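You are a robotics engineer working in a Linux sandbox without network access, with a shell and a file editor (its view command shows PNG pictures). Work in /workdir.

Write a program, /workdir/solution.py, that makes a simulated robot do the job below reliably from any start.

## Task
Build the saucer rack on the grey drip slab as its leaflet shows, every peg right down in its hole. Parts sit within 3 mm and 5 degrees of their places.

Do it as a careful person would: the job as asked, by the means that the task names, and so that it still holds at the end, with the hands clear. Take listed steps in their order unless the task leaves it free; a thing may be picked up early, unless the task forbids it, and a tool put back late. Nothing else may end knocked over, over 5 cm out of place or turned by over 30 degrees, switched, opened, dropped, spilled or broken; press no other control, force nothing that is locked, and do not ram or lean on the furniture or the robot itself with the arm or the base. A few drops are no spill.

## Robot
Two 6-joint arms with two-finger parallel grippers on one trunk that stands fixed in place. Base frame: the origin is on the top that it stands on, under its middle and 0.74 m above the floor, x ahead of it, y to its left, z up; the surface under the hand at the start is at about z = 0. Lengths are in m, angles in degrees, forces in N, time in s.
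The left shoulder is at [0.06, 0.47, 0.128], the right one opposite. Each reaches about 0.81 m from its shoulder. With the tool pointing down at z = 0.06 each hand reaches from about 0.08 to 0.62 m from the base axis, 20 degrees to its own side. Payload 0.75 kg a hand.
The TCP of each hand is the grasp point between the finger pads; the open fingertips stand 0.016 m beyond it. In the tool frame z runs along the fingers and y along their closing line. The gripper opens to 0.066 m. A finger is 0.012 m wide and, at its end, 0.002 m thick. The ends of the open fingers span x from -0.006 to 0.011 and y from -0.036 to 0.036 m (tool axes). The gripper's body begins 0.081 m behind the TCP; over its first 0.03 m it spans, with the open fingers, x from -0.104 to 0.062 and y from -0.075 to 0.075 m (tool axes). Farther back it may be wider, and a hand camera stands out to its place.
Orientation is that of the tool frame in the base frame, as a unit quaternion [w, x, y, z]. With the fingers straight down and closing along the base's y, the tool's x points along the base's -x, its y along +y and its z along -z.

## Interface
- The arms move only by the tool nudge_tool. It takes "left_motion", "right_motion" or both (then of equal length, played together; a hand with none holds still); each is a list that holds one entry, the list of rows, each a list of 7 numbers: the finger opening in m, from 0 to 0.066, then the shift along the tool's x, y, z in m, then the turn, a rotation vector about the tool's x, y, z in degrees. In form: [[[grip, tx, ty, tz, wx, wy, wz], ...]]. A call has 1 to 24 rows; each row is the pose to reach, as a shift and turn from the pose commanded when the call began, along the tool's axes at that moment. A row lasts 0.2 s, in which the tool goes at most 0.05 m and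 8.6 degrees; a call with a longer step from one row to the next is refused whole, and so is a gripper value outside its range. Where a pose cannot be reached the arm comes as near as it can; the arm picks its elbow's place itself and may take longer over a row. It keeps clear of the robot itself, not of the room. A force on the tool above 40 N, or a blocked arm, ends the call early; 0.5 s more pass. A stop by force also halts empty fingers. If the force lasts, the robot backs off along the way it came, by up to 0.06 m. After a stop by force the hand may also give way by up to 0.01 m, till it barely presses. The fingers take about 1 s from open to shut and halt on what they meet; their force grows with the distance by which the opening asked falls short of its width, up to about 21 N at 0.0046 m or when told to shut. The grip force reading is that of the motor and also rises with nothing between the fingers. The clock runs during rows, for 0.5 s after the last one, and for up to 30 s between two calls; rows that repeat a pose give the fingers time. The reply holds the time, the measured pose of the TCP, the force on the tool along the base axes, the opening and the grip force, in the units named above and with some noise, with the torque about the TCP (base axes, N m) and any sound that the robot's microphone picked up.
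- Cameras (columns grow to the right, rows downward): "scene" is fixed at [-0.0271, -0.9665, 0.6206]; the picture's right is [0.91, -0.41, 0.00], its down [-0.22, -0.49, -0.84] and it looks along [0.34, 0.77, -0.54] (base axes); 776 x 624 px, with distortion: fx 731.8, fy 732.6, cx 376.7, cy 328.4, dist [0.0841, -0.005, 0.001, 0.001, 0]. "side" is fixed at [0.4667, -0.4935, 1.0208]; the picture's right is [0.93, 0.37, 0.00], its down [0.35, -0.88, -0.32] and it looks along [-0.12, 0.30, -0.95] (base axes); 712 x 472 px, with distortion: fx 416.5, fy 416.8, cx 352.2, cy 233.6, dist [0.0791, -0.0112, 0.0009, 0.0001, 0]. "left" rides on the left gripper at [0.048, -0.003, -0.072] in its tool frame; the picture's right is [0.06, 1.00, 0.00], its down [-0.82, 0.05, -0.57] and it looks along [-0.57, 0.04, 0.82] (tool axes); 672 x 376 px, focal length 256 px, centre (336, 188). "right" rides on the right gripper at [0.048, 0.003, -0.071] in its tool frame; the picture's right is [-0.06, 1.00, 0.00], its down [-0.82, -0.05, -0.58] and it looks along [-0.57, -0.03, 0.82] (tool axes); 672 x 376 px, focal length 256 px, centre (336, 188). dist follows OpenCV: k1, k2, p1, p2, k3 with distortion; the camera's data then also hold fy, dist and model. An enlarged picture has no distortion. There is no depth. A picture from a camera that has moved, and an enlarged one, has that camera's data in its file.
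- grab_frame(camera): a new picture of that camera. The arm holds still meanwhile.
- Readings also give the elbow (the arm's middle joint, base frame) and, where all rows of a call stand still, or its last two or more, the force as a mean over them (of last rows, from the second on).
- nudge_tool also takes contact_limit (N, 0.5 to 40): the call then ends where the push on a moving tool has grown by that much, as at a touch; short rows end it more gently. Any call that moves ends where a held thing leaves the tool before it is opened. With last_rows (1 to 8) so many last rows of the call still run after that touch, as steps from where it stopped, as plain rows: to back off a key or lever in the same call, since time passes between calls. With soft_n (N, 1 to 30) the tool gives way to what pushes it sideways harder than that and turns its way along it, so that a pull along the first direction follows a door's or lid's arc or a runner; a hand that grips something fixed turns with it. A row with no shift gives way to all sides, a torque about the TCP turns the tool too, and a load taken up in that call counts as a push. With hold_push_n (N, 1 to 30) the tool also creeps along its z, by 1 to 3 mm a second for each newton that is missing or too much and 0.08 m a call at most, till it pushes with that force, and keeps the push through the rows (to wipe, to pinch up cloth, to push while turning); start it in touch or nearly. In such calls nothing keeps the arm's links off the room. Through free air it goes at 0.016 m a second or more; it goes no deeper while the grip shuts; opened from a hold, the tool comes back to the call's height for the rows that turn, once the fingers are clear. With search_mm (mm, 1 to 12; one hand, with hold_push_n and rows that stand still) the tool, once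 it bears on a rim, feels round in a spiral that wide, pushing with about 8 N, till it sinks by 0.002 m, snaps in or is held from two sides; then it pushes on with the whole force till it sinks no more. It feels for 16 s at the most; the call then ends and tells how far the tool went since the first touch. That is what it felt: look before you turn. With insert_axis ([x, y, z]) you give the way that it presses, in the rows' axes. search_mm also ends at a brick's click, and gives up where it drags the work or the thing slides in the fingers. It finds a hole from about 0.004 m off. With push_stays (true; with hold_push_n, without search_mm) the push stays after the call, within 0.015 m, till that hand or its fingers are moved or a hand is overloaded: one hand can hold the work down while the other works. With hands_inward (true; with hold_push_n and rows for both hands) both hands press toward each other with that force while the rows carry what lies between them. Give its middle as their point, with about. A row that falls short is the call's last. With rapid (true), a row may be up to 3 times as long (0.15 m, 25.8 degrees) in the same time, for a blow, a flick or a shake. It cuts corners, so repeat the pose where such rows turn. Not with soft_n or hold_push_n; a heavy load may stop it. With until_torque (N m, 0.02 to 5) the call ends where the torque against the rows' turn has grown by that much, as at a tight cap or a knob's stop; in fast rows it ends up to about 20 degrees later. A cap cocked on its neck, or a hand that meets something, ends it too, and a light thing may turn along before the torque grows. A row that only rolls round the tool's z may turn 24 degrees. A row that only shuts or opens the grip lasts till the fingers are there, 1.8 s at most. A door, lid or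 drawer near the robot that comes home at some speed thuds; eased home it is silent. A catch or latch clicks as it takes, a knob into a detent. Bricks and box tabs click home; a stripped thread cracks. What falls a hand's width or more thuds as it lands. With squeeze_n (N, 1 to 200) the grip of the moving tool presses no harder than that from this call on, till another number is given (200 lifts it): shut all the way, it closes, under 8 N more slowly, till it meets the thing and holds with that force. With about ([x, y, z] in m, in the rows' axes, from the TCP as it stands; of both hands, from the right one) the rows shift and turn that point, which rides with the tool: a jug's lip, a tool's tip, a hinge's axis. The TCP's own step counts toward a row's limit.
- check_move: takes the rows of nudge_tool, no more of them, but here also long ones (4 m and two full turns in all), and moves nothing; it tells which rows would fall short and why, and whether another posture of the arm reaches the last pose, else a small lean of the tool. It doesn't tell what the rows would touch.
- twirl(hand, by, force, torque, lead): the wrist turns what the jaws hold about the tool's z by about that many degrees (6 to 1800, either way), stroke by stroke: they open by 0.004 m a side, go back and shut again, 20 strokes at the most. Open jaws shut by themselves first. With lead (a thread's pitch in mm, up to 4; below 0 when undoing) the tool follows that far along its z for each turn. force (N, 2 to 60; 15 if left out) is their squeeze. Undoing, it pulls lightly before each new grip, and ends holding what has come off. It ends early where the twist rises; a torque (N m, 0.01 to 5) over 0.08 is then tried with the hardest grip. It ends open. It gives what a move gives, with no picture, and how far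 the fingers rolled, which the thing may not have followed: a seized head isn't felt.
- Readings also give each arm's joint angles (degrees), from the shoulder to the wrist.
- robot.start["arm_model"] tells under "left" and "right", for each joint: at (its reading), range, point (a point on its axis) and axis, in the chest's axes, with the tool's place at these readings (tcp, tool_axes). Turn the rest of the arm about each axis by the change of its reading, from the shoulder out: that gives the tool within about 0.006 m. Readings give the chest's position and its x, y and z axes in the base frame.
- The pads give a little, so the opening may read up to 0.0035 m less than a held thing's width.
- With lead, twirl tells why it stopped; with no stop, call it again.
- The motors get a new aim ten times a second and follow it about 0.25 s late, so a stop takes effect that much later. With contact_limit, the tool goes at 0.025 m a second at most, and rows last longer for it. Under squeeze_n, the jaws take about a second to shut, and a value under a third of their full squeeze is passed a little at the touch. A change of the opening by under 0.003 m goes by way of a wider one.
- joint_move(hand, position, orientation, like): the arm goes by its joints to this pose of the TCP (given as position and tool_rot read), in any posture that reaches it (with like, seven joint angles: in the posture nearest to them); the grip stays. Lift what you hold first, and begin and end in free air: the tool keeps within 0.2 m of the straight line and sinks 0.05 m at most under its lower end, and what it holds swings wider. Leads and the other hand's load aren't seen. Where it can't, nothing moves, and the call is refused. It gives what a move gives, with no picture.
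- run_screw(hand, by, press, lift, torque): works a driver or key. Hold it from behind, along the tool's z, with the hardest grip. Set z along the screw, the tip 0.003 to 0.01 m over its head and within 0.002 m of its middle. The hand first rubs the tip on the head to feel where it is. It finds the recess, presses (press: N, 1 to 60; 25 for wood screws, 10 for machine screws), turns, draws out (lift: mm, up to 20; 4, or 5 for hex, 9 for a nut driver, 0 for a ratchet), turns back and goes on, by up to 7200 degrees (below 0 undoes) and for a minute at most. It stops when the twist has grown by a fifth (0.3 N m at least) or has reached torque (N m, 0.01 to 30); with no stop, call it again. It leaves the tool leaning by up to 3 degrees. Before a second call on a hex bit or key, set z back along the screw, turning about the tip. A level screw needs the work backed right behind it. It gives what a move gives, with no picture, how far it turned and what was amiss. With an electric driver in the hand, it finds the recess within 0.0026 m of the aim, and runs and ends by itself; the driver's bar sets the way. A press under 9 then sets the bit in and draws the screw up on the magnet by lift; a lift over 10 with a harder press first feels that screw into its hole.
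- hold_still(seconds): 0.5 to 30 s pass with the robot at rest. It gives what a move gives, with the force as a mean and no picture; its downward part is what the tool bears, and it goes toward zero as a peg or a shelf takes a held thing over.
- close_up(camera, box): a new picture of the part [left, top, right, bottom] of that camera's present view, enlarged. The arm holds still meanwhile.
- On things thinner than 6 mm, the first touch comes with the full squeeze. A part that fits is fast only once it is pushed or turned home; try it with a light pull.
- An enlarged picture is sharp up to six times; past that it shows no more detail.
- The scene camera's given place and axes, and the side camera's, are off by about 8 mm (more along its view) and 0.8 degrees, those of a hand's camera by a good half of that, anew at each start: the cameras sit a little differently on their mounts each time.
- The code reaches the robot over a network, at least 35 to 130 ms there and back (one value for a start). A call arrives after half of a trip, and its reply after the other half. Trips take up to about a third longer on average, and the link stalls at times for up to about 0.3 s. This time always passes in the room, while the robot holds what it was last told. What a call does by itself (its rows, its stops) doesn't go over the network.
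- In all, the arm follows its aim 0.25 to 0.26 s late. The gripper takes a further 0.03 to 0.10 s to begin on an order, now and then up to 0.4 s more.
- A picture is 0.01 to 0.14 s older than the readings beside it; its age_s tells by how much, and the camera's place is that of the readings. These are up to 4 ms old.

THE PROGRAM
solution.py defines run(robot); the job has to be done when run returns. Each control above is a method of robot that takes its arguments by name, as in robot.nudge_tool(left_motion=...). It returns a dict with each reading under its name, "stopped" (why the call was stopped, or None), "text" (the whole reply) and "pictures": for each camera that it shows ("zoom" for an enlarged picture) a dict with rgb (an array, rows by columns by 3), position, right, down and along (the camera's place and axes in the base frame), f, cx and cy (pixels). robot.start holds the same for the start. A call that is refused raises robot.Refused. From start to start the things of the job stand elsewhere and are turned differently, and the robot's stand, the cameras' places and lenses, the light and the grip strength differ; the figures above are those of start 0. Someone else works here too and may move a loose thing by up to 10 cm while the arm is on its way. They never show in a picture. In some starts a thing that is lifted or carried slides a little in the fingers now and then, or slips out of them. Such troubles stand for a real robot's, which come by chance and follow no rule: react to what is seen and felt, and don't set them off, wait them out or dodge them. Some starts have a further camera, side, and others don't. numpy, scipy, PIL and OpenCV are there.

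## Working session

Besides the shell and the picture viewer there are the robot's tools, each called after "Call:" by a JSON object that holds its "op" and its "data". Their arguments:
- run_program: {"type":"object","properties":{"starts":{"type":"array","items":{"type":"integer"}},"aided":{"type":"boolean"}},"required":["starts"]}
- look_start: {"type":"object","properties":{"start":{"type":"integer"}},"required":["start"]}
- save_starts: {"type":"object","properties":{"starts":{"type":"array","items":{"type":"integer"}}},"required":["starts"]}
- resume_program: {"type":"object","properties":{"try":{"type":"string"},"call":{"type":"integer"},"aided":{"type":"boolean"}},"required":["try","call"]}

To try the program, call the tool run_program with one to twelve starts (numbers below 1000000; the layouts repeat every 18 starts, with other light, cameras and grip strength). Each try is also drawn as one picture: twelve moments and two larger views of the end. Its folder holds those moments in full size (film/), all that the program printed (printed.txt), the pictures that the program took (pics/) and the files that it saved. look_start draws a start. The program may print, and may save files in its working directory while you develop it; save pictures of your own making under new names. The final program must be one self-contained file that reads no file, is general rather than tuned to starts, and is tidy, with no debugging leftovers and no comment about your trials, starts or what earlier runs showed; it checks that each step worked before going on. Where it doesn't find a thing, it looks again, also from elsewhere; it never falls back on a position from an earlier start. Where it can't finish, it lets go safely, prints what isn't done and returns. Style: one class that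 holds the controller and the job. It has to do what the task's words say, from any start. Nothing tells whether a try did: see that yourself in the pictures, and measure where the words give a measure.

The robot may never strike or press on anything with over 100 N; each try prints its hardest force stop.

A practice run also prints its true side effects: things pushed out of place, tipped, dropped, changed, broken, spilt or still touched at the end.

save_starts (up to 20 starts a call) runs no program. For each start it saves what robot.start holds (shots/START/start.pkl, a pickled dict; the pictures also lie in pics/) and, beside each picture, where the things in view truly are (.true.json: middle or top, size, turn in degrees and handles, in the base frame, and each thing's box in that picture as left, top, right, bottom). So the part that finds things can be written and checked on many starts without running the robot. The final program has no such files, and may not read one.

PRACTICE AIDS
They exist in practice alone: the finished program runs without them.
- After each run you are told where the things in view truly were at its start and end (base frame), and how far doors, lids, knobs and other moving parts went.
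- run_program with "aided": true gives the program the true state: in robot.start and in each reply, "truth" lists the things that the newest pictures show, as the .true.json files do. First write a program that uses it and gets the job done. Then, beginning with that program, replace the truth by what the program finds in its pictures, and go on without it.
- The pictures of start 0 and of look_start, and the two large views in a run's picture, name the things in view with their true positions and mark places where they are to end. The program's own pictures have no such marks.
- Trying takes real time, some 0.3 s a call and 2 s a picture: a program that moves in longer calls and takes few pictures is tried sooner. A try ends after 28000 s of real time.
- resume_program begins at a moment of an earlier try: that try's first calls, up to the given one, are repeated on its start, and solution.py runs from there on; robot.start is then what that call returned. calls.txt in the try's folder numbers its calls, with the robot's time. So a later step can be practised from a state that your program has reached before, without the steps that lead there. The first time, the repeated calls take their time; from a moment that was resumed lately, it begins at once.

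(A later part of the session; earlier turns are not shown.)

```bash
cd /workdir; sed -n 800,1200p solution.py
```

```text
        self.robot = robot
        self.covariance = np.zeros((0, 0))
        self.frames, self.parts, self.seats, self.cards = [], [], [], []
        self.setbacks, self.avoided, self.tried = 0, [], []
        self.slab, self.unfound, self.bare = None, None, np.zeros(CELLS.shape[:2])
        self.right, self.left = self.new_arm("right"), self.new_arm("left")

    # ------------------------------------------------------------ the estimate

    def new_slot(self, deviation):
        size = len(self.covariance)
        self.covariance = np.pad(self.covariance, (0, 6))
        self.covariance[size:, size:] = np.diag(deviation ** 2)
        return slice(size, size + 6)

    def new_frame(self, parent, local, deviation, **fields):
        """A frame of the estimate. Its pose is that of its parent, times link, times local."""
        frame = Record(slot=self.new_slot(deviation), parent=parent, link=np.eye(4), local=local, **fields)
        self.frames.append(frame)
        return frame

    def new_part(self, kind, parent, local, deviation):
        part = self.new_frame(parent, local, deviation, kind=kind)
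        self.parts.append(part)
        return part

    def forget(self, part):
        """Drops a part from the estimate, with all that stands in it."""
        self.parts = [other for other in others(self.parts, part) if other.parent is not part]

    def known(self, kind):
        return [part for part in self.parts if part.kind == kind]

    def missing(self):
        return [kind for kind, count in COUNTS.items() for _ in range(count - len(self.known(kind)))]

    def attach(self, frame, parent, local, deviation, about=None):
        """Gives a frame a new parent and forgets what was known about it."""
        frame.parent, frame.local = parent, local
        self.covariance[frame.slot] = self.covariance[:, frame.slot] = 0
        self.loosen(frame, deviation, about)

    def loosen(self, frame, deviation, about=None):
        """Adds doubt about a frame's pose, in its own axes or in those of a pose in its parent."""
        spreads = adjoint(np.eye(4) if about is None else inverse(frame.local) @ about) * deviation
        self.covariance[frame.slot, frame.slot] += spreads @ spreads.T

    def where(self, frame):
        return np.eye(4) if frame is None else self.where(frame.parent) @ frame.link @ frame.local

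    def twists(self, frame):
        """How a frame moves in the world (shift of the origin, turn) with each entry of the state."""
        if frame is None:
            return np.zeros((6, len(self.covariance)))
        result = self.twists(frame.parent)
        result[:, frame.slot] = adjoint(self.where(frame))
        if frame is self.right or frame is self.left:
            _, axes, points = forward(frame, frame.joints + frame.offsets)
            result[:, frame.offset_slot] = (adjoint(frame.parent.local)
                                            @ np.c_[np.cross(points, axes), axes].T)
        return result

    def amend(self, step):
        for frame in self.frames:
            frame.local = frame.local @ from_step(step[frame.slot])
        for arm in (self.right, self.left):
            arm.offsets = arm.offsets + step[arm.offset_slot]
            arm.link = forward(arm, arm.joints + arm.offsets)[0]

    def set_joints(self, arm, joints):
        """Takes a joint reading. The arm's local pose is its play, which fades as the arm moves."""
        kept = np.exp(-np.linalg.norm(joints - arm.joints) / (40 * DEG))
        arm.local = from_step(kept * to_step(arm.local))
        self.covariance[arm.slot] *= kept
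        self.covariance[:, arm.slot] *= kept
        self.loosen(arm, np.sqrt(1 - kept ** 2) * ARM_PLAY)
        arm.joints, arm.link = joints, forward(arm, joints + arm.offsets)[0]

    def new_arm(self, name):
        start = self.robot.start
        model = start["arm_model"][name]
        points = np.array(model["point"])
        shoulder, upper = points[1] + start["chest position"], points[3] - points[1]
        crank = np.arctan2(upper @ np.cross(model["axis"][1], UP), upper[2]) - model["at"][1] * DEG
        base = self.new_frame(None, pose(shoulder), BASE_ERROR)
        arm = self.new_frame(base, np.eye(4), ARM_PLAY, name=name, shoulder=shoulder, held=None, camera=None)
        arm.upper = np.linalg.norm(upper) * np.array([np.sin(crank), 0, np.cos(crank)])
        arm.fore, arm.hand = np.linalg.norm(points[5] - points[3]), np.linalg.norm(model["tcp"] - points[5])
        arm.limits = np.delete(model["range"], 2, 0) * DEG + [4 * DEG, -4 * DEG]
        arm.limits[4, 0] = 12 * DEG
        arm.offsets, arm.offset_slot = np.zeros(6), self.new_slot(JOINT_ERROR)
        rotation = nearest_rotation(np.transpose(model["tool_axes"]))
        reading = pose(model["tcp"] + shoulder - points[1], rotation)
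        arm.joints = backward(arm, shifted(reading, -shoulder))
        arm.link = forward(arm, arm.joints)[0]
        arm.given_mount = inverse(reading) @ camera_pose(start["pictures"][name])
        arm.gap, arm.grip, arm.width = start[name + "_finger_gap"], OPEN, 0.0
        arm.aim, arm.band = arm.joints.copy(), DEAD_BAND.copy()
        arm.doubt = np.array([np.diag([band, 0.3 * band]) ** 2 for band in DEAD_BAND])
        return arm

    def tool_at(self, arm, joints):
        """The true tool pose at these joint readings."""
        return arm.parent.local @ forward(arm, joints + arm.offsets)[0] @ arm.local

    def joints_for(self, arm, tool):
        """The joint readings at which the tool truly has this pose, or None where it is out of reach."""
        joints = backward(arm, inverse(arm.parent.local) @ tool @ inverse(arm.local)) - arm.offsets
        usable = (joints > arm.limits[:, 0]).all() and (joints < arm.limits[:, 1]).all()
        return joints if usable and joints[2] > LEAST_BEND else None

    # ------------------------------------------------------------ moving an arm

    def call(self, control, **arguments):
        try:
            return getattr(self.robot, control)(**arguments)
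        except self.robot.Refused as refusal:
            raise RuntimeError(f"{control} was refused: {refusal}") from refusal

    def take_reading(self, arm, reply):
        w, x, y, z = reply[arm.name + "_tool_rot"]
        rotation = Rotation.from_quat([x, y, z, w]).as_matrix()
        self.set_joints(arm, backward(arm, pose(reply[arm.name + "_position"] - arm.shoulder, rotation)))
        arm.gap = reply[arm.name + "_finger_gap"]

    def send(self, arm, aims, grips=None, **options):
        """Plays one row for each aim of the joints. Raises RuntimeError if the call is cut short."""
        grips = [arm.grip] * len(aims) if grips is None else grips
        for first in range(0, len(aims), 24):
            origin, rows = inverse(forward(arm, arm.aim)[0]), []
            for aim, grip in zip(aims[first:first + 24], grips[first:first + 24]):
                step = to_step(origin @ forward(arm, aim)[0])
                rows.append([float(grip), *step[:3].tolist(), *(step[3:] / DEG).tolist()])
            reply = self.call("nudge_tool", **{arm.name + "_motion": [rows]}, **options)
            arm.aim, arm.grip = aim, grip
            self.take_reading(arm, reply)
            if reply["stopped"] or "out of reach" in reply["text"]:
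                arm.aim = arm.joints.copy()
                arm.doubt[:, 0, 0] = (1.5 * DEG) ** 2
                raise RuntimeError(f"the {arm.name} arm was stopped: {reply['stopped'] or 'out of reach'}")
            if arm.held and not arm.grip and not self.holds_it(arm):
                raise RuntimeError(f"the {arm.held.kind} has left the fingers")
        return reply

    def holds_it(self, arm):
        """Whether the shut fingers stand as far apart as the part that they were to take is wide."""
        return -4.5 * MM < arm.gap - arm.width < 2 * MM

    def follow(self, arm, legs, speed=1.0, free=True, **options):
        """Moves along legs of joint positions, with each joint's aim ahead by its band of friction."""
        def tool_of(joints):
            return forward(arm, joints)[0]

        start = reached = arm.joints
        aims, way = [], np.zeros(6)
        for leg in legs:
            for point in paced([reached, *leg], tool_of, speed):
                moving = np.abs(point - reached) > 0.04 * DEG
                way = np.where(moving, np.sign(point - reached), way)
                reached = np.where(moving, point, reached)
                if not aims:
                    aims.append(start + way * arm.band)
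                aims.append(reached + way * arm.band)
        reply = self.send(arm, within_row_limits([arm.aim, *aims, aims[-1]], tool_of), **options)
        change = 0.01 * np.linalg.norm(reached - start)
        arm.doubt += np.diag([change + 0.04 * DEG, 0.3 * change + 0.01 * DEG]) ** 2
        if free:
            too_high = (self.where(arm) - self.tool_at(arm, reached))[2, 3] > 6 * MM
            if too_high and reply[arm.name + "_wrist_force"][2] > 10:
                raise RuntimeError(f"the {arm.name} hand has met something on its way down")
            self.learn_friction(arm, way, 0.1 * DEG + 0.15 * np.linalg.norm(aims[-1] - aims[-2]))
        return reply

    def learn_friction(self, arm, way, scatter):
        """Refines each joint's aim and band from how far it trails the aim after a free move."""
        arm.aim = arm.aim.copy()
        for joint in np.flatnonzero(way):
            slope, doubt = np.array([1.0, way[joint]]), arm.doubt[joint]
            gain = doubt @ slope / (slope @ doubt @ slope + scatter ** 2)
            surprise = arm.aim[joint] - arm.joints[joint] - way[joint] * arm.band[joint]
            arm.aim[joint] -= gain[0] * surprise
            arm.band[joint] = max(arm.band[joint] + gain[1] * surprise, 0)
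            arm.doubt[joint] = doubt - np.outer(gain, slope @ doubt)

    def straight(self, arm, start, goal):
        """The joint positions along a straight line of the tool, or None if one is out of reach."""
        distance, angle = apart(start, goal)
        count = 1 + int(distance / (8 * MM) + angle / (5 * DEG))
        path = [self.leaning_into_reach(arm, between(start, goal, (k + 1) / count)) for k in range(count)]
        return None if any(joints is None for joints in path) else path

    def go_straight(self, arm, goal, speed=0.5, free=True, **options):
        path = self.straight(arm, self.where(arm), goal)
        if path is None:
            raise RuntimeError(f"the {arm.name} hand cannot reach its goal")
        return self.follow(arm, [path], speed, free, **options)

    def unfold(self, arm, goal):
        """Takes a stretched arm to a pose by its joints, since the tool cannot be steered from there."""
        joints = self.joints_for(arm, goal)
        tool = shifted(forward(arm, joints)[0], arm.shoulder)
        x, y, z, w = Rotation.from_matrix(tool[:3, :3]).as_quat().tolist()
        self.take_reading(arm, self.call("joint_move", hand=arm.name, position=tool[:3, 3].tolist(),
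                                         orientation=[w, x, y, z], like=[0, 0, 0, 90, 0, 90, 0]))
        arm.aim = joints

    def set_grip(self, arm, opening):
        """Opens or shuts the fingers while the joints rest in the middle of their bands."""
        relax = within_row_limits([arm.aim, arm.joints], lambda joints: forward(arm, joints)[0])
        return self.send(arm, [*relax, *[arm.joints] * 3], [arm.grip] * len(relax) + [opening] * 3)

    # ------------------------------------------------------------ seeing

    def calibrate_camera(self, arm):
        """Finds the camera's true place on the hand from the outlines of the open fingers."""
        picture = self.call("grab_frame", camera=arm.name)["pictures"][arm.name]
        arm.white = table_white(picture["rgb"])
        mount, share = fit_mount(make_view(picture, arm.white), arm.given_mount, arm.gap)
        if share > 0.5:
            arm.camera = self.new_frame(arm, mount, spread(0.25, 0.2))

    def take_view(self, arm, box=None):
        """A picture of the hand camera, or an enlarged part of it, with the arm's state at that time."""
        if box is None:
            picture = self.call("grab_frame", camera=arm.name)["pictures"][arm.name]
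        else:
            picture = self.call("close_up", camera=arm.name, box=box)["pictures"]["zoom"]
        view = make_view(picture, arm.white)
        view.arm, view.joints = arm, arm.joints
        view.covered = silhouette(view, [apply(inverse(arm.camera.local), finger_points(hull, arm.gap, side))
                                         for hull in FINGER_HULLS for side in (-1, 1)])
        view.hidden = view.covered
        return view

    def camera_of(self, view):
        return self.tool_at(view.arm, view.joints) @ view.arm.camera.local

    def seen(self, view, part):
        """A part's pose in the frame of a view's camera."""
        if part is view.arm.held:
            return inverse(view.arm.camera.local) @ part.local
        return inverse(self.camera_of(view)) @ self.where(part)

    def edge_samples(self, view, part):
        """The samples of a part's edges that this view should show, in the part's frame."""
        seen = self.seen(view, part)
        eye = inverse(seen)[:3, 3]
        distance = np.linalg.norm(eye - np.clip(eye, *bounds(part.kind)))
        points, tangents, outward, kinds = outline(part.kind, eye, max(5 * distance / view.focal, 0.5 * MM))
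        if part is view.arm.held:
            kinds = in_shadow(apply(part.local, points), kinds)
        local = apply(seen, points)
        pixels, normals = edge_normals(view, local, tangents @ seen[:3, :3].T, outward @ seen[:3, :3].T)
        faces_up = part is view.arm.held or self.where(part)[2, 2] > 0.5
        keep = (local[:, 2] > 20 * MM) & in_sight(view, pixels, view.covered) & ((kinds != HOLE) | faces_up)
        columns = [column[keep] for column in (points, tangents, outward, kinds)]
        if not keep.any():
            return columns
        depth, kinds = local[keep, 2:], kinds[keep]
        beside = [np.c_[(pixels + d * normals - view.centre)[keep] / view.focal, np.ones(keep.sum())] * depth
                  for d in (-2.5, 4)]
        clear = np.ones(keep.sum(), bool)
        for other in [part] + others(self.parts, part):
            back = inverse(self.seen(view, other))
            inner, outer = (entry(other.kind, back[:3, 3], rays @ back[:3, :3].T) for rays in beside)
            if other is part:
                clear &= np.isinf(outer) | (kinds == HOLE)
            elif SHAPES[other.kind].edge == WOOD:
                clear &= np.minimum(inner, outer) > np.where((kinds == HOLE) | (kinds == SHADED), 0.985, 1e3)
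            else:
                clear &= inner > 0.985
        return [column[clear] for column in columns]

    def measure(self, view, part, samples, doubt):
        """Matches a part's edges with the picture. doubt is the covariance of its pose as seen.

        Returns the information and its pull on that pose, in the part's axes, and which samples match.
        """
        points, tangents, outward, kinds = samples
        seen = self.seen(view, part)
        local = apply(seen, points)
        pixels, normals = edge_normals(view, local, tangents @ seen[:3, :3].T, outward @ seen[:3, :3].T)
        slopes = pixel_slopes(view, local, normals) @ seen[:3, :3]
        slopes = np.c_[slopes, np.cross(points, slopes)]
        floor = np.maximum(2.0, EDGE_WIDTH[kinds] * view.focal / local[:, 2])
        reach = np.clip(3 * np.sqrt(np.abs(((slopes @ doubt) * slopes).sum(1))), floor, 12 * floor)
        offsets, strength = find_edges(view, pixels, normals, kinds, reach)
        offsets = offsets - EDGE_BIAS[kinds]
        weights = strength / (1 + (3 * offsets / reach) ** 2) / (0.25 * floor) ** 2
        slopes = np.c_[slopes, np.ones(len(slopes))]
        information, pull = (slopes.T * weights) @ slopes, (slopes.T * weights) @ offsets
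        error = MODEL_ERROR * (1 if SHAPES[part.kind].edge == WOOD else 3)
        softening = np.linalg.inv(np.eye(7) + information * error ** 2)
        matched = (strength > 0) & (np.abs(offsets) < 0.75 * floor)
        return (softening @ information)[:6, :6], (softening @ pull)[:6], matched

    def evidence(self, view, samples, doubt, least):
        """The information in a view about the whole state, and its pull on it.

        doubt sets how far edges are looked for. A part counts if the least share of its edges match.
        """
        information, pull = np.zeros(doubt.shape), np.zeros(len(doubt))
        camera = self.twists(view.arm.camera)
        for part, own in zip(self.parts, samples):
            if len(own[0]) >= 6:
                slopes = adjoint(inverse(self.where(part))) @ (self.twists(part) - camera)
                weight, tug, matched = self.measure(view, part, own, slopes @ doubt @ slopes.T)
                if matched.mean() >= least:
                    information += slopes.T @ weight @ slopes
                    pull += slopes.T @ tug
        return information, pull

    def absorb(self, views):
        """Updates the whole estimate from one arm's views. Of several, each has a play of its own."""
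        arm = views[0].arm
        present, play, size = arm.joints, arm.slot, len(self.covariance)
        self.set_joints(arm, views[0].joints)
        total, posterior = np.zeros(size), self.covariance
        for round_, share in enumerate((1.0, 0.7, 0.4, 0.2, 0.1, 0.0, 0.0)):
            if round_ % 2 == 0:
                samples = [[self.edge_samples(view, part) for part in self.parts] for view in views]
            information, pull = np.zeros((size, size)), np.zeros(size)
            for view, own in zip(views, samples):
                arm.joints, arm.link = view.joints, forward(arm, view.joints + arm.offsets)[0]
                weight, tug = self.evidence(view, own, posterior + share ** 2 * self.covariance,
                                            0.3 * (round_ > 3))
                if len(views) > 1:
                    lost = weight[:, play] @ np.linalg.inv(np.diag(ARM_PLAY ** -2) + weight[play, play])
                    weight, tug = weight - lost @ weight[play], tug - lost @ tug[play]
                information, pull = information + weight, pull + tug
            posterior = np.linalg.solve(np.eye(size) + self.covariance @ information, self.covariance)
            step = posterior @ (pull + information @ total) - total
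            self.amend(step)
            total += step
        self.covariance = (posterior + posterior.T) / 2
        self.set_joints(arm, present)

    def matches(self, views, part):
        """For all samples of a part's edges in the views: whether they show, and lie on a lit hole."""
        matched, holes = [], []
        for view in views:
            samples = self.edge_samples(view, part)
            if len(samples[0]) >= 6:
                matched += list(self.measure(view, part, samples, np.zeros((6, 6)))[2])
                holes += list((samples[3] == HOLE) & (part is not view.arm.held))
        return np.array(matched, bool), np.array(holes, bool)

    def agreement(self, views, part, unseen=1.0):
        """The share of a part's edges that the views show where expected; unseen if it is out of sight.

        The holes of a part that is not in the hand's shadow must show too, though they are fainter.
        """
        matched, holes = self.matches(views, part)
        shares = [scale * matched[group].mean() for group, scale in ((~holes, 1.0), (holes, 2.0))
                  if group.sum() >= 15]
        return min(shares, default=unseen)

    def look(self, arm, box=None):
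        view = self.take_view(arm, box)
        self.absorb([view])
        return view

    def refit(self, view, local, deviation):
        """Fits the held part anew from a pose, and keeps the result if it agrees better with the view."""
        part = view.arm.held
        agreed, before = self.agreement([view], part), (part.local, self.covariance.copy())
        part.local = local
        self.loosen(part, deviation, pose(PAD))
        self.absorb([view])
        if self.agreement([view], part) < agreed + 0.05:
            part.local, self.covariance = before

    def check_load(self, arm):
        """Measures how the held part sits in the fingers now, and returns the view."""
        part = arm.held
        self.loosen(part, CREEP, pose(PAD))
        view = self.look(arm)
        if self.agreement([view], part) < 0.7:
            self.refit(view, part.local, BENT)
        sunk = self.where(part)[2, 3] < bounds("holder")[1][2] + 2 * MM
        self.hide_known([view], (WOOD, TEAL) if sunk else (WOOD,), but=part)
        for most_pivot in (14, 60):
            local, gain = find_slip(view, arm.camera.local, part.kind, part.local, most_pivot)
            if gain > 5:
                self.refit(view, local, SLIPPED)
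            if self.agreement([view], part) > 0.5:
                break
        if self.agreement([view], part) < 0.3:
            raise RuntimeError(f"the {part.kind} cannot be made out in the fingers")
        if "peg" in part.kind:
            corners = apply(self.seen(view, part), block(*bounds(part.kind)))
            pixels = np.clip(project(view, corners), 6, view.size - 6)
            self.look(arm, [int(value) for value in (*(pixels.min(0) - 6), *(pixels.max(0) + 6))])
        return view

    # ------------------------------------------------------------ finding the parts

    def hide_known(self, views, colours=(WOOD,), but=None):
        """Marks the pixels of each view that the fingers or known parts of these colours account for."""
        for view in views:
            bodies = [apply(self.seen(view, part), piece.points) for part in self.parts
```

```bash
cd /workdir; sed -n 1200,1600p solution.py
```

```text
            bodies = [apply(self.seen(view, part), piece.points) for part in self.parts
                      if SHAPES[part.kind].edge in colours and part is not but
                      for piece in part_solids(part.kind)]
            ahead = [body for body in bodies if body[:, 2].min() > 0.02]
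            view.hidden = view.covered | silhouette(view, ahead)

    def colour_share(self, views, points, colour, least=0.05):
        """For each point, the share of the views with it in sight that show this colour there."""
        shown, seen = np.zeros(points.shape[:-1]), np.zeros(points.shape[:-1])
        for view in views:
            camera = self.camera_of(view)
            local, rays = apply(inverse(camera), points), points - camera[:3, 3]
            pixels = project(view, local)
            steep = -rays[..., 2] / np.linalg.norm(rays, axis=-1)
            visible = in_sight(view, pixels, view.hidden) & (local[..., 2] > 0.03)
            weight = visible * np.clip(4 * steep - 2, 0, 1)
            if colour not in view.masks:
                view.masks[colour] = np.float32(colour_mask(view, colour))
            shown += weight * sample(view.masks[colour], pixels)
            seen += weight
        return shown / np.maximum(seen, least)

    def off_cards(self, points):
        """Which points lie clear of the leaflets."""
        free = np.ones(points.shape[:-1], bool)
        for card in self.cards:
            free &= ((points + (0.01, 0, 0)) @ card.planes[:, :3].T + card.planes[:, 3]).max(-1) > 0
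        return free

    def over_slab(self, points, margin=0.0):
        return beyond_footprint("slab", apply(inverse(self.where(self.slab)), points)) < margin

    def find_slab(self, view):
        """Adds the slab and its seats if a view shows it, turned so that its pins are in their places."""
        self.hide_known([view])
        score, place = best_footprint(self.colour_share([view], CELLS + SLAB_TOP * UP, SLATE), "slab")
        patch = np.mgrid[-12:13, -12:13, 19:20].reshape(3, -1).T
        pins = np.array([patch + (x, y, 0) for x, y, *_ in SHAPES["pins"].rods]) * MM
        choices = [place, place @ flat(0, 0, 0, np.pi)]
        wood = [self.colour_share([view], apply(choice, pins), WOOD).mean() for choice in choices]
        if score > 0.6 and max(wood) > max(0.02, 2 * min(wood)):
            self.slab = self.new_part("slab", None, choices[np.argmax(wood)], ON_TABLE * (8, 8, 1, 1, 1, 3))
            self.new_part("pins", self.slab, np.eye(4), np.zeros(6))
            for kind, local in leaflet_steps():
                facing = place[:3, 1] if "peg" in kind else None
                self.seats.append(new_seat(kind, self.slab, local, HANDLING[kind].depth, facing))
            self.absorb([view])

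    def find_flat(self, views, kind):
        """Adds a part of this kind that rests flat on the table, if the views show one."""
        if "peg" not in kind:
            shares = []
            for height in (2 * MM, min(bounds(kind)[1][2] - 2 * MM, 30 * MM)):
                points = CELLS + height * UP
                share = self.colour_share(views, points, SHAPES[kind].edge)
                if kind == "holder":
                    share += 0.5 * self.colour_share(views, points, WOOD)
                shares.append(share * self.off_cards(points) * ~self.over_slab(points))
            score, place = best_footprint(np.minimum(*shares), kind)
            if score > 0.2 and not self.over_slab(place[:3, 3], 0.7 * bounds(kind)[1][1]):
                self.new_part(kind, None, place, ON_TABLE)

    def holder_seats(self, kind):
        return [new_seat(kind, holder, flat(*hole), 16) for holder in self.known("holder")
                for hole in HOLDER_HOLES if "peg" in kind]

    def fit_in_seat(self, views, seat):
        """How well the views show a part in a seat, its pose, and whether it leans there."""
        places = self.place_of(seat) @ (leans()[:1] if seat.parent is self.slab else leans())
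        core = np.linspace(*HANDLING[seat.kind].core, 12) * MM
        shares = self.colour_share(views, np.array([apply(place, core) for place in places]), WOOD, 1).mean(1)
        upright = (shares[0] > 0.6) * shares[0] * self.agreement(views, loose(seat.kind, places[0]), 0)
        if upright < 0.6 < shares[1:].max(initial=0):
            score, place = self.try_pose(views, seat.kind, places[1 + shares[1:].argmax()])
            if score - 0.2 > upright and apart(place, places[0])[0] < 5 * MM:
                return score - 0.2, place, True
        return upright, places[0], False

    def find_seated(self, views, kind):
        """Adds a part of this kind that sits in the holder or in the rack, if the views show one."""
        fits = [(*self.fit_in_seat(views, seat), seat) for seat in self.holder_seats(kind) + self.seats
                if seat.kind == kind and not self.taken(seat)]
        score, place, leaning, seat = max(fits, key=itemgetter(0), default=(0, None, None, None))
        if score > 0.3:
            self.new_part(kind, seat.parent, inverse(self.where(seat.parent)) @ place,
                          ASTRAY if leaning else SEATED)

    def try_pose(self, views, kind, place, freedom=ANY_WAY):
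        """Fits a part to the views from a rough pose: how well it agrees then, and its pose."""
        guess = loose(kind, place)
        for size in (8, 8, 6, 4, 3, 2, 1, 0.5, 0.5):
            doubt = adjoint(pose(centre_of(kind), guess.local[:3, :3].T)) * spread(size, size) * freedom
            information, pull = np.linalg.inv(doubt @ doubt.T), np.zeros(6)
            for view in views:
                samples = self.edge_samples(view, guess)
                if len(samples[0]) >= 6:
                    weight, tug, _ = self.measure(view, guess, samples, doubt @ doubt.T)
                    information, pull = information + weight, pull + tug
            guess.local = guess.local @ from_step(np.linalg.solve(information, pull))
        alike = [guess.local @ twin for twin in twins(kind, with_flips=True)]
        guess.local = max(alike, key=itemgetter((2, 2)))
        return self.agreement(views, guess, 0), guess.local

    def can_lie(self, kind, place):
        """Whether a part in this pose would be above the table and inside nothing that is known."""
        middle = apply(place, [centre_of(kind)])
        return lowest_point(place, kind) > -3 * MM and nearest(self.room(), middle) > MM

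    def mouth_shows(self, views, place):
        """Above zero where a lying cup seems to face as in this pose: its inside is darker than its rim."""
        _, radius, length = bounds("cup")[1]
        votes = []
        for view in views:
            seen = self.seen(view, loose("cup", place))
            eye = inverse(seen)[:3, 3]
            for height, sign in ((0, -1), (length, 1)):
                rings = [circle(height * UP, share * radius, 16, WOOD)[0] for share in (0.5, 0.945)]
                pixels = project(view, apply(seen, rings))
                facing = sign * (eye[2] - height) > 0.15 * np.linalg.norm(eye)
                if facing and in_sight(view, pixels, view.covered).all():
                    inside, rim = np.median(sample(view.channels[..., 2], pixels), 1)
                    votes.append(sign * (0.77 - inside / rim))
        return sum(votes)

    def fits_along(self, views, kind, heap):
        """The poses of a part along a heap of points that the views bear out, with merit and freedom.

        One in which the part lies level on the table or on the slab is likelier than one askew.
        """
        floor = SLAB_TOP * self.over_slab(heap.mean(0))
        low = heap[heap[:, 2] < floor + 2 * bounds(kind)[1][1] + CELL] * (1, 1, 0)
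        guesses = [(shifted(place, (floor - lowest_point(place, kind)) * UP), LEVEL, 1.3)
                   for place in (poses_along(low, kind, (0, 90)) if len(low) > 10 else ())]
        guesses += [(place, ANY_WAY, 1.0) for place in poses_along(heap, kind, range(-60, 91, 30))]
        for guess, freedom, weight in guesses:
            score, place = self.try_pose(views, kind, guess, freedom)
            if score * weight > 0.7 and self.can_lie(kind, place):
                if kind == "cup" and abs(place[2, 2]) < 0.7:
                    weight += 0.1 * np.sign(self.mouth_shows(views, place))
                yield weight * self.matches(views, loose(kind, place))[0].sum(), place, freedom

    def find_fallen(self, views, kind):
        """Adds a part of this kind in any pose, where the views agree on wood that nothing explains."""
        if kind != "holder":
            voxels = np.array([CELLS[::2, ::2] + height * UP for height in np.arange(4 * MM, 0.13, 2 * CELL)])
            stray = [(self.colour_share(views, layer, WOOD, least=2) > 0.75) & self.off_cards(layer)
                     for layer in voxels]
            labels = ndimage.label(ndimage.binary_dilation(stray, iterations=2))[0] * np.array(stray)
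            sizes = np.bincount(labels.ravel())[1:]
            fits = [fit for label in np.argsort(-sizes)[:5] if sizes[label] > 15
                    for fit in self.fits_along(views, kind, voxels[labels == label + 1])]
            if fits:
                _, place, freedom = max(fits, key=itemgetter(0))
                part = self.new_part(kind, None, place, np.zeros(6))
                self.loosen(part, ASTRAY * freedom, pose(apply(place, centre_of(kind))))

    def find_cards(self, views):
        """Measures the leaflets that lean behind the parts, so that the hand keeps clear of them."""
        sift, features = cv2.SIFT_create(contrastThreshold=0.02), []
        for view in views:
            grey = np.clip(200 * view.channels[..., 2], 0, 255).astype(np.uint8)
            keys, codes = sift.detectAndCompute(grey, np.uint8(~view.covered))
            if len(keys) > 2:
                camera, pixels = self.camera_of(view), cv2.KeyPoint_convert(keys) - 0.25
                rays = np.c_[(pixels - view.centre) / view.focal, np.ones(len(keys))]
                rays = rays / np.linalg.norm(rays, axis=1, keepdims=True) @ camera[:3, :3].T
                features.append(Record(codes=codes, rays=rays, eye=camera[:3, 3]))
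        points = [triangulate(*pair) for pair in combinations(features, 2)]
        points = np.concatenate([np.zeros((0, 3)), *points])
        points = points[(points[:, 0] > 0.45) & (points[:, 0] < 0.8) & (points[:, 2] > 0.022)]
        points = points[np.argsort(points[:, 1])]
        groups = np.split(points, 1 + np.flatnonzero(np.diff(points[:, 1]) > 0.06))
        cards = [leaning_card(group) for group in groups if len(group) >= 12]
        self.cards = [solid(corners) for corners in cards if corners is not None]

    def review(self, views):
        """Updates the estimate from the views and forgets the parts that they do not bear out."""
        self.absorb(views)
        for part in others(self.parts, views[0].arm.held):
            if part.kind in COUNTS and self.agreement(views, part) < 0.4:
                self.forget(part)

    def recognise(self, views):
        """Adds the parts that the views show and that the estimate lacks."""
        for view in views:
            if self.slab is None:
                self.find_slab(view)
        if self.slab is None:
            return
        self.review(views)
        if not self.cards:
            self.find_cards(views)
        for finder in (self.find_seated, self.find_flat, self.find_seated, self.find_fallen):
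            before = self.missing()
            for kind in before:
                self.hide_known(views)
                finder(views, kind)
            if self.missing() != before:
                self.review(views)
        self.hide_known(views)
        self.bare = np.maximum(self.bare, self.colour_share(views, CELLS, BARE) > 0.5)

    def view_from(self, arm, spots):
        """Views from those of the spots that the hand has room for."""
        views = []
        for x, y, z, yaw, pitch in spots:
            joints = self.leaning_into_reach(arm, pose((x, y, z), pointing_down(yaw * DEG, pitch * DEG)))
            tool = None if joints is None else self.tool_at(arm, joints)
            if tool is not None and clearance(self.hand_body(arm), tool, self.room()) > 15 * MM:
                self.travel(arm, tool)
                if arm.camera is None:
                    self.calibrate_camera(arm)
                if arm.camera is not None:
                    views.append(self.take_view(arm))
        return views

    def search(self):
        """Looks over the table for all that is missing, and again from elsewhere if need be."""
        self.park(self.left)
        if not self.right.held:
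            self.set_grip(self.right, OPEN)
        views = []
        for spots in SEARCH:
            views += self.view_from(self.right, spots)
            self.recognise(views)
            self.unfound = self.missing()
            if not self.unfound:
                break
        if self.slab is None:
            raise RuntimeError("the drip slab is nowhere to be seen")

    def align(self, view):
        """Starts an arm's calibration anew, with the wrist turned so that outlines lie on their colours."""
        arm = view.arm
        self.attach(arm.parent, None, pose(arm.shoulder), BASE_ERROR)
        self.covariance[arm.offset_slot] = self.covariance[:, arm.offset_slot] = 0
        self.covariance[arm.offset_slot, arm.offset_slot] = np.diag(JOINT_ERROR ** 2)
        arm.offsets, hand = np.zeros(6), pose(arm.hand * UP)
        wrist = self.tool_at(arm, view.joints) @ inverse(hand)
        turns = Rotation.from_rotvec(np.mgrid[-12:13, -12:13, -12:13].reshape(3, -1).T * DEG).as_matrix()
        scores = np.zeros(len(turns))
        for part in self.parts:
            points, _, outward, kinds = self.edge_samples(view, part)
            mask = cv2.GaussianBlur(np.float32(colour_mask(view, SHAPES[part.kind].edge)), (0, 0), 2)
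            for way in (-1, 1) if (kinds != HOLE).any() else ():
                beside = (points + way * 3 * MM * outward)[kinds != HOLE]
                beside = apply(inverse(wrist) @ self.where(part), beside)
                pixels = project(view, apply(inverse(hand @ arm.camera.local), beside @ turns))
                scores -= way * sample(mask, pixels).sum(1)
        tool = forward(arm, view.joints)[0] @ inverse(hand) @ pose(rotation=turns[scores.argmax()]) @ hand
        arm.offsets = backward(arm, tool) - view.joints

    def ready_left(self):
        """Calibrates the left arm on the parts that the right one has found."""
        self.set_grip(self.left, OPEN)
        views = self.view_from(self.left, LEFT_VIEWS)
        for view in views:
            self.align(view)
            self.absorb([view])
            self.absorb(views)
            if np.median([self.agreement(views, part, 0) for part in self.parts]) > 0.5:
                return
        raise RuntimeError("the left camera does not make out the parts")

    # ------------------------------------------------------------ planning

    def room(self, *without):
        """All that the hand must keep clear of, as one body."""
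        own = [solid(prism(0.02, 0, 0, 0.35, 0.05))]
        for arm in (self.right, self.left):
            x, y, _ = arm.shoulder
            own += [solid(prism(x, y, 0, 0.35, 0.088, 16))]
        parts = [(self.where(part), part_solids(part.kind)) for part in others(self.parts, *without)]
        return joined([(np.eye(4), own + self.cards), *parts])

    def hand_body(self, arm):
        """The hand and what it holds, as one body in the tool's frame."""
        load = [(arm.held.local, part_solids(arm.held.kind))] if arm.held else []
        return joined([(np.eye(4), hand_solids(round(arm.gap / MM))), *load])

    def leaning_into_reach(self, arm, tool):
        """The joints for a tool pose, with the tool leant outwards as little as it takes, or None."""
        outward = tool[:3, 3] - arm.shoulder
        axis = np.cross(outward, UP) / np.linalg.norm(outward[:2])
        for lean in np.arange(0, 40, 2) * DEG:
            joints = self.joints_for(arm, pose(tool[:3, 3], turn(lean * axis) @ tool[:3, :3]))
            if joints is not None:
                return joints
        return None

    def column(self, arm, tool, height):
        """Joint positions from a tool pose straight up to a height, or as far as the arm gets."""
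        rise, path = max(height - tool[2, 3], 0), []
        for step in np.linspace(0, rise, 1 + int(np.ceil(rise / 0.015))):
            joints = self.leaning_into_reach(arm, shifted(tool, step * UP))
            if joints is None:
                break
            path.append(joints)
        return path

    def crossings(self, arm, first, last):
        """Ways between two joint positions: the direct one, then ones drawn in towards the shoulder.

        The cup is also taken round things, so that it can stay close to the table.
        """
        count = 2 + int(row_lengths([first, last], lambda joints: forward(arm, joints)[0])[0])
        halfway = (first + last) / 2
        middle = self.tool_at(arm, halfway)
        outward = (middle[:3, 3] - arm.shoulder) * (1, 1, 0)
        shifts = [(radius / np.linalg.norm(outward) - 1) * outward + 0.03 * UP for radius in (0.38, 0.28)]
        if arm.held and arm.held.kind == "cup":
            across = np.cross(UP, (self.tool_at(arm, last) - self.tool_at(arm, first))[:3, 3] + 1e-9)
            shifts = [size * across / np.linalg.norm(across) for size in (0.04, -0.04, 0.09, -0.09)] + shifts
        share = np.linspace(0, 1, 2 * count)[1:, None]
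        for via in [halfway] + [self.leaning_into_reach(arm, shifted(middle, shift)) for shift in shifts]:
            if via is not None:
                yield first + share * (last - first) + 4 * share * (1 - share) * (via - halfway)

    def travel(self, arm, goal):
        """Takes the tool up, across and down to a pose, clear of everything that is known."""
        hand, room, start = self.hand_body(arm), self.room(arm.held), self.where(arm)
        ends = [(tool[:2, 3], min(clearance(hand, tool, room), 3 * MM) - MM) for tool in (start, goal)]
        if ends[1][1] < -4 * MM:
            raise RuntimeError(f"the {arm.name} hand has no room at its goal")

        def spare(path):
            worst = 0
            for tool in (self.tool_at(arm, joints) for joints in path):
                wanted = min(15 * MM, *(gap + 0.2 * np.linalg.norm(tool[:2, 3] - at) for at, gap in ends))
                worst = min(worst, clearance(hand, tool, room) - wanted)
            return worst

        best, speed = (-6 * MM, None), HANDLING[arm.held.kind].speed if arm.held else 1
        for height in max(start[2, 3], goal[2, 3]) + np.arange(0, 0.2, 0.025):
            up, down = self.column(arm, start, height) or [arm.joints], self.column(arm, goal, height)
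            if not down:
                break
            for across in self.crossings(arm, up[-1], down[-1]):
                legs = [leg for leg in (up[1:], list(across), down[-2::-1]) if leg]
                margin = spare(across)
                if margin > best[0]:
                    best = max(best, (min(margin, spare(up[1:] + down[1:])), legs), key=itemgetter(0))
                if best[0] == 0:
                    return self.follow(arm, legs, speed)
        if best[1] is None:
            raise RuntimeError(f"the {arm.name} hand has no clear way")
        return self.follow(arm, best[1], min(speed, 0.6))

    def best_turn(self, arm, kind, places, hold, room, facing=None):
        """Of the poses that a part may have, the one that suits a hold best: its cost and that pose.

        The hand needs room there and on its way up.
        """
        options = []
        for place in places:
            tool = place @ hold
            joints = self.joints_for(arm, tool) if tool[2, 2] < -0.3 else None
            if joints is not None and self.joints_for(arm, drawn_back(tool, 0.045)) is not None:
                aside = 0 if facing is None else abs(tool[:3, 1] @ facing)
                strain = max(0, 40 * DEG - joints[2]) + max(0, 30 * DEG - joints[4])
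                failed = sum(np.linalg.norm((tool - other)[:2, 3]) < 0.03 and apart(tool, other)[1] < 20 * DEG
                             for other in self.avoided)
                cost = 0.15 * abs(joints[5]) + aside + 3 * strain + 5 * abs(tool[2, 1]) + failed
                options.append((cost, place))
        hand, best = joined([(np.eye(4), hand_solids(round(opening(kind) / MM)))]), (np.inf, None)
        for cost, place in sorted(options, key=itemgetter(0)):
            if cost >= best[0]:
                break
            tool, gap = above_floor(place @ hold, place, kind), np.inf
            for lift in (0, 0.015, 0.03, 0.045):
                gap = min(gap, clearance(hand, drawn_back(tool, lift), room)) if gap > MM else gap
            cost += 4 * max(0, 1 - gap / (6 * MM)) ** 2
            if gap > MM and cost < best[0]:
                best = cost, place
        return best

    def place_of(self, seat):
        return self.where(seat.parent) @ seat.local

    def plan(self, arm, part, start, seat, without=()):
        """The cheapest way for an arm to take a part from a pose to a seat; with no seat, to lift it.

        Just to lift it, the hand may come in aslant, since a rail or a bar rolls square to the fingers.
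        """
        angles = (0, -12, 12) if seat is None and SHAPES[part.kind].boxes else (0,)
        starts = [rolled(start, part.kind, angle * DEG) @ twin
                  for angle in angles for twin in twins(part.kind, with_flips=True)]
        room, best = self.room(part, *without), Record(cost=np.inf, part=part)
        for cost, hold in holds(part.kind):
            if cost >= best.cost:
                break
            pick_cost, place = self.best_turn(arm, part.kind, starts, hold, room)
            cost += pick_cost + 0.5 * sum(hold is other for other in self.tried)
            if seat and cost < best.cost:
                goals = [self.place_of(seat) @ twin for twin in twins(part.kind)]
                cost += self.best_turn(arm, part.kind, goals, hold, room, seat.facing)[0]
            if cost < best.cost:
                twin = inverse(start) @ place
                best = Record(cost=cost, arm=arm, part=part, seat=seat, hold=hold, twin=twin)
        return best
```

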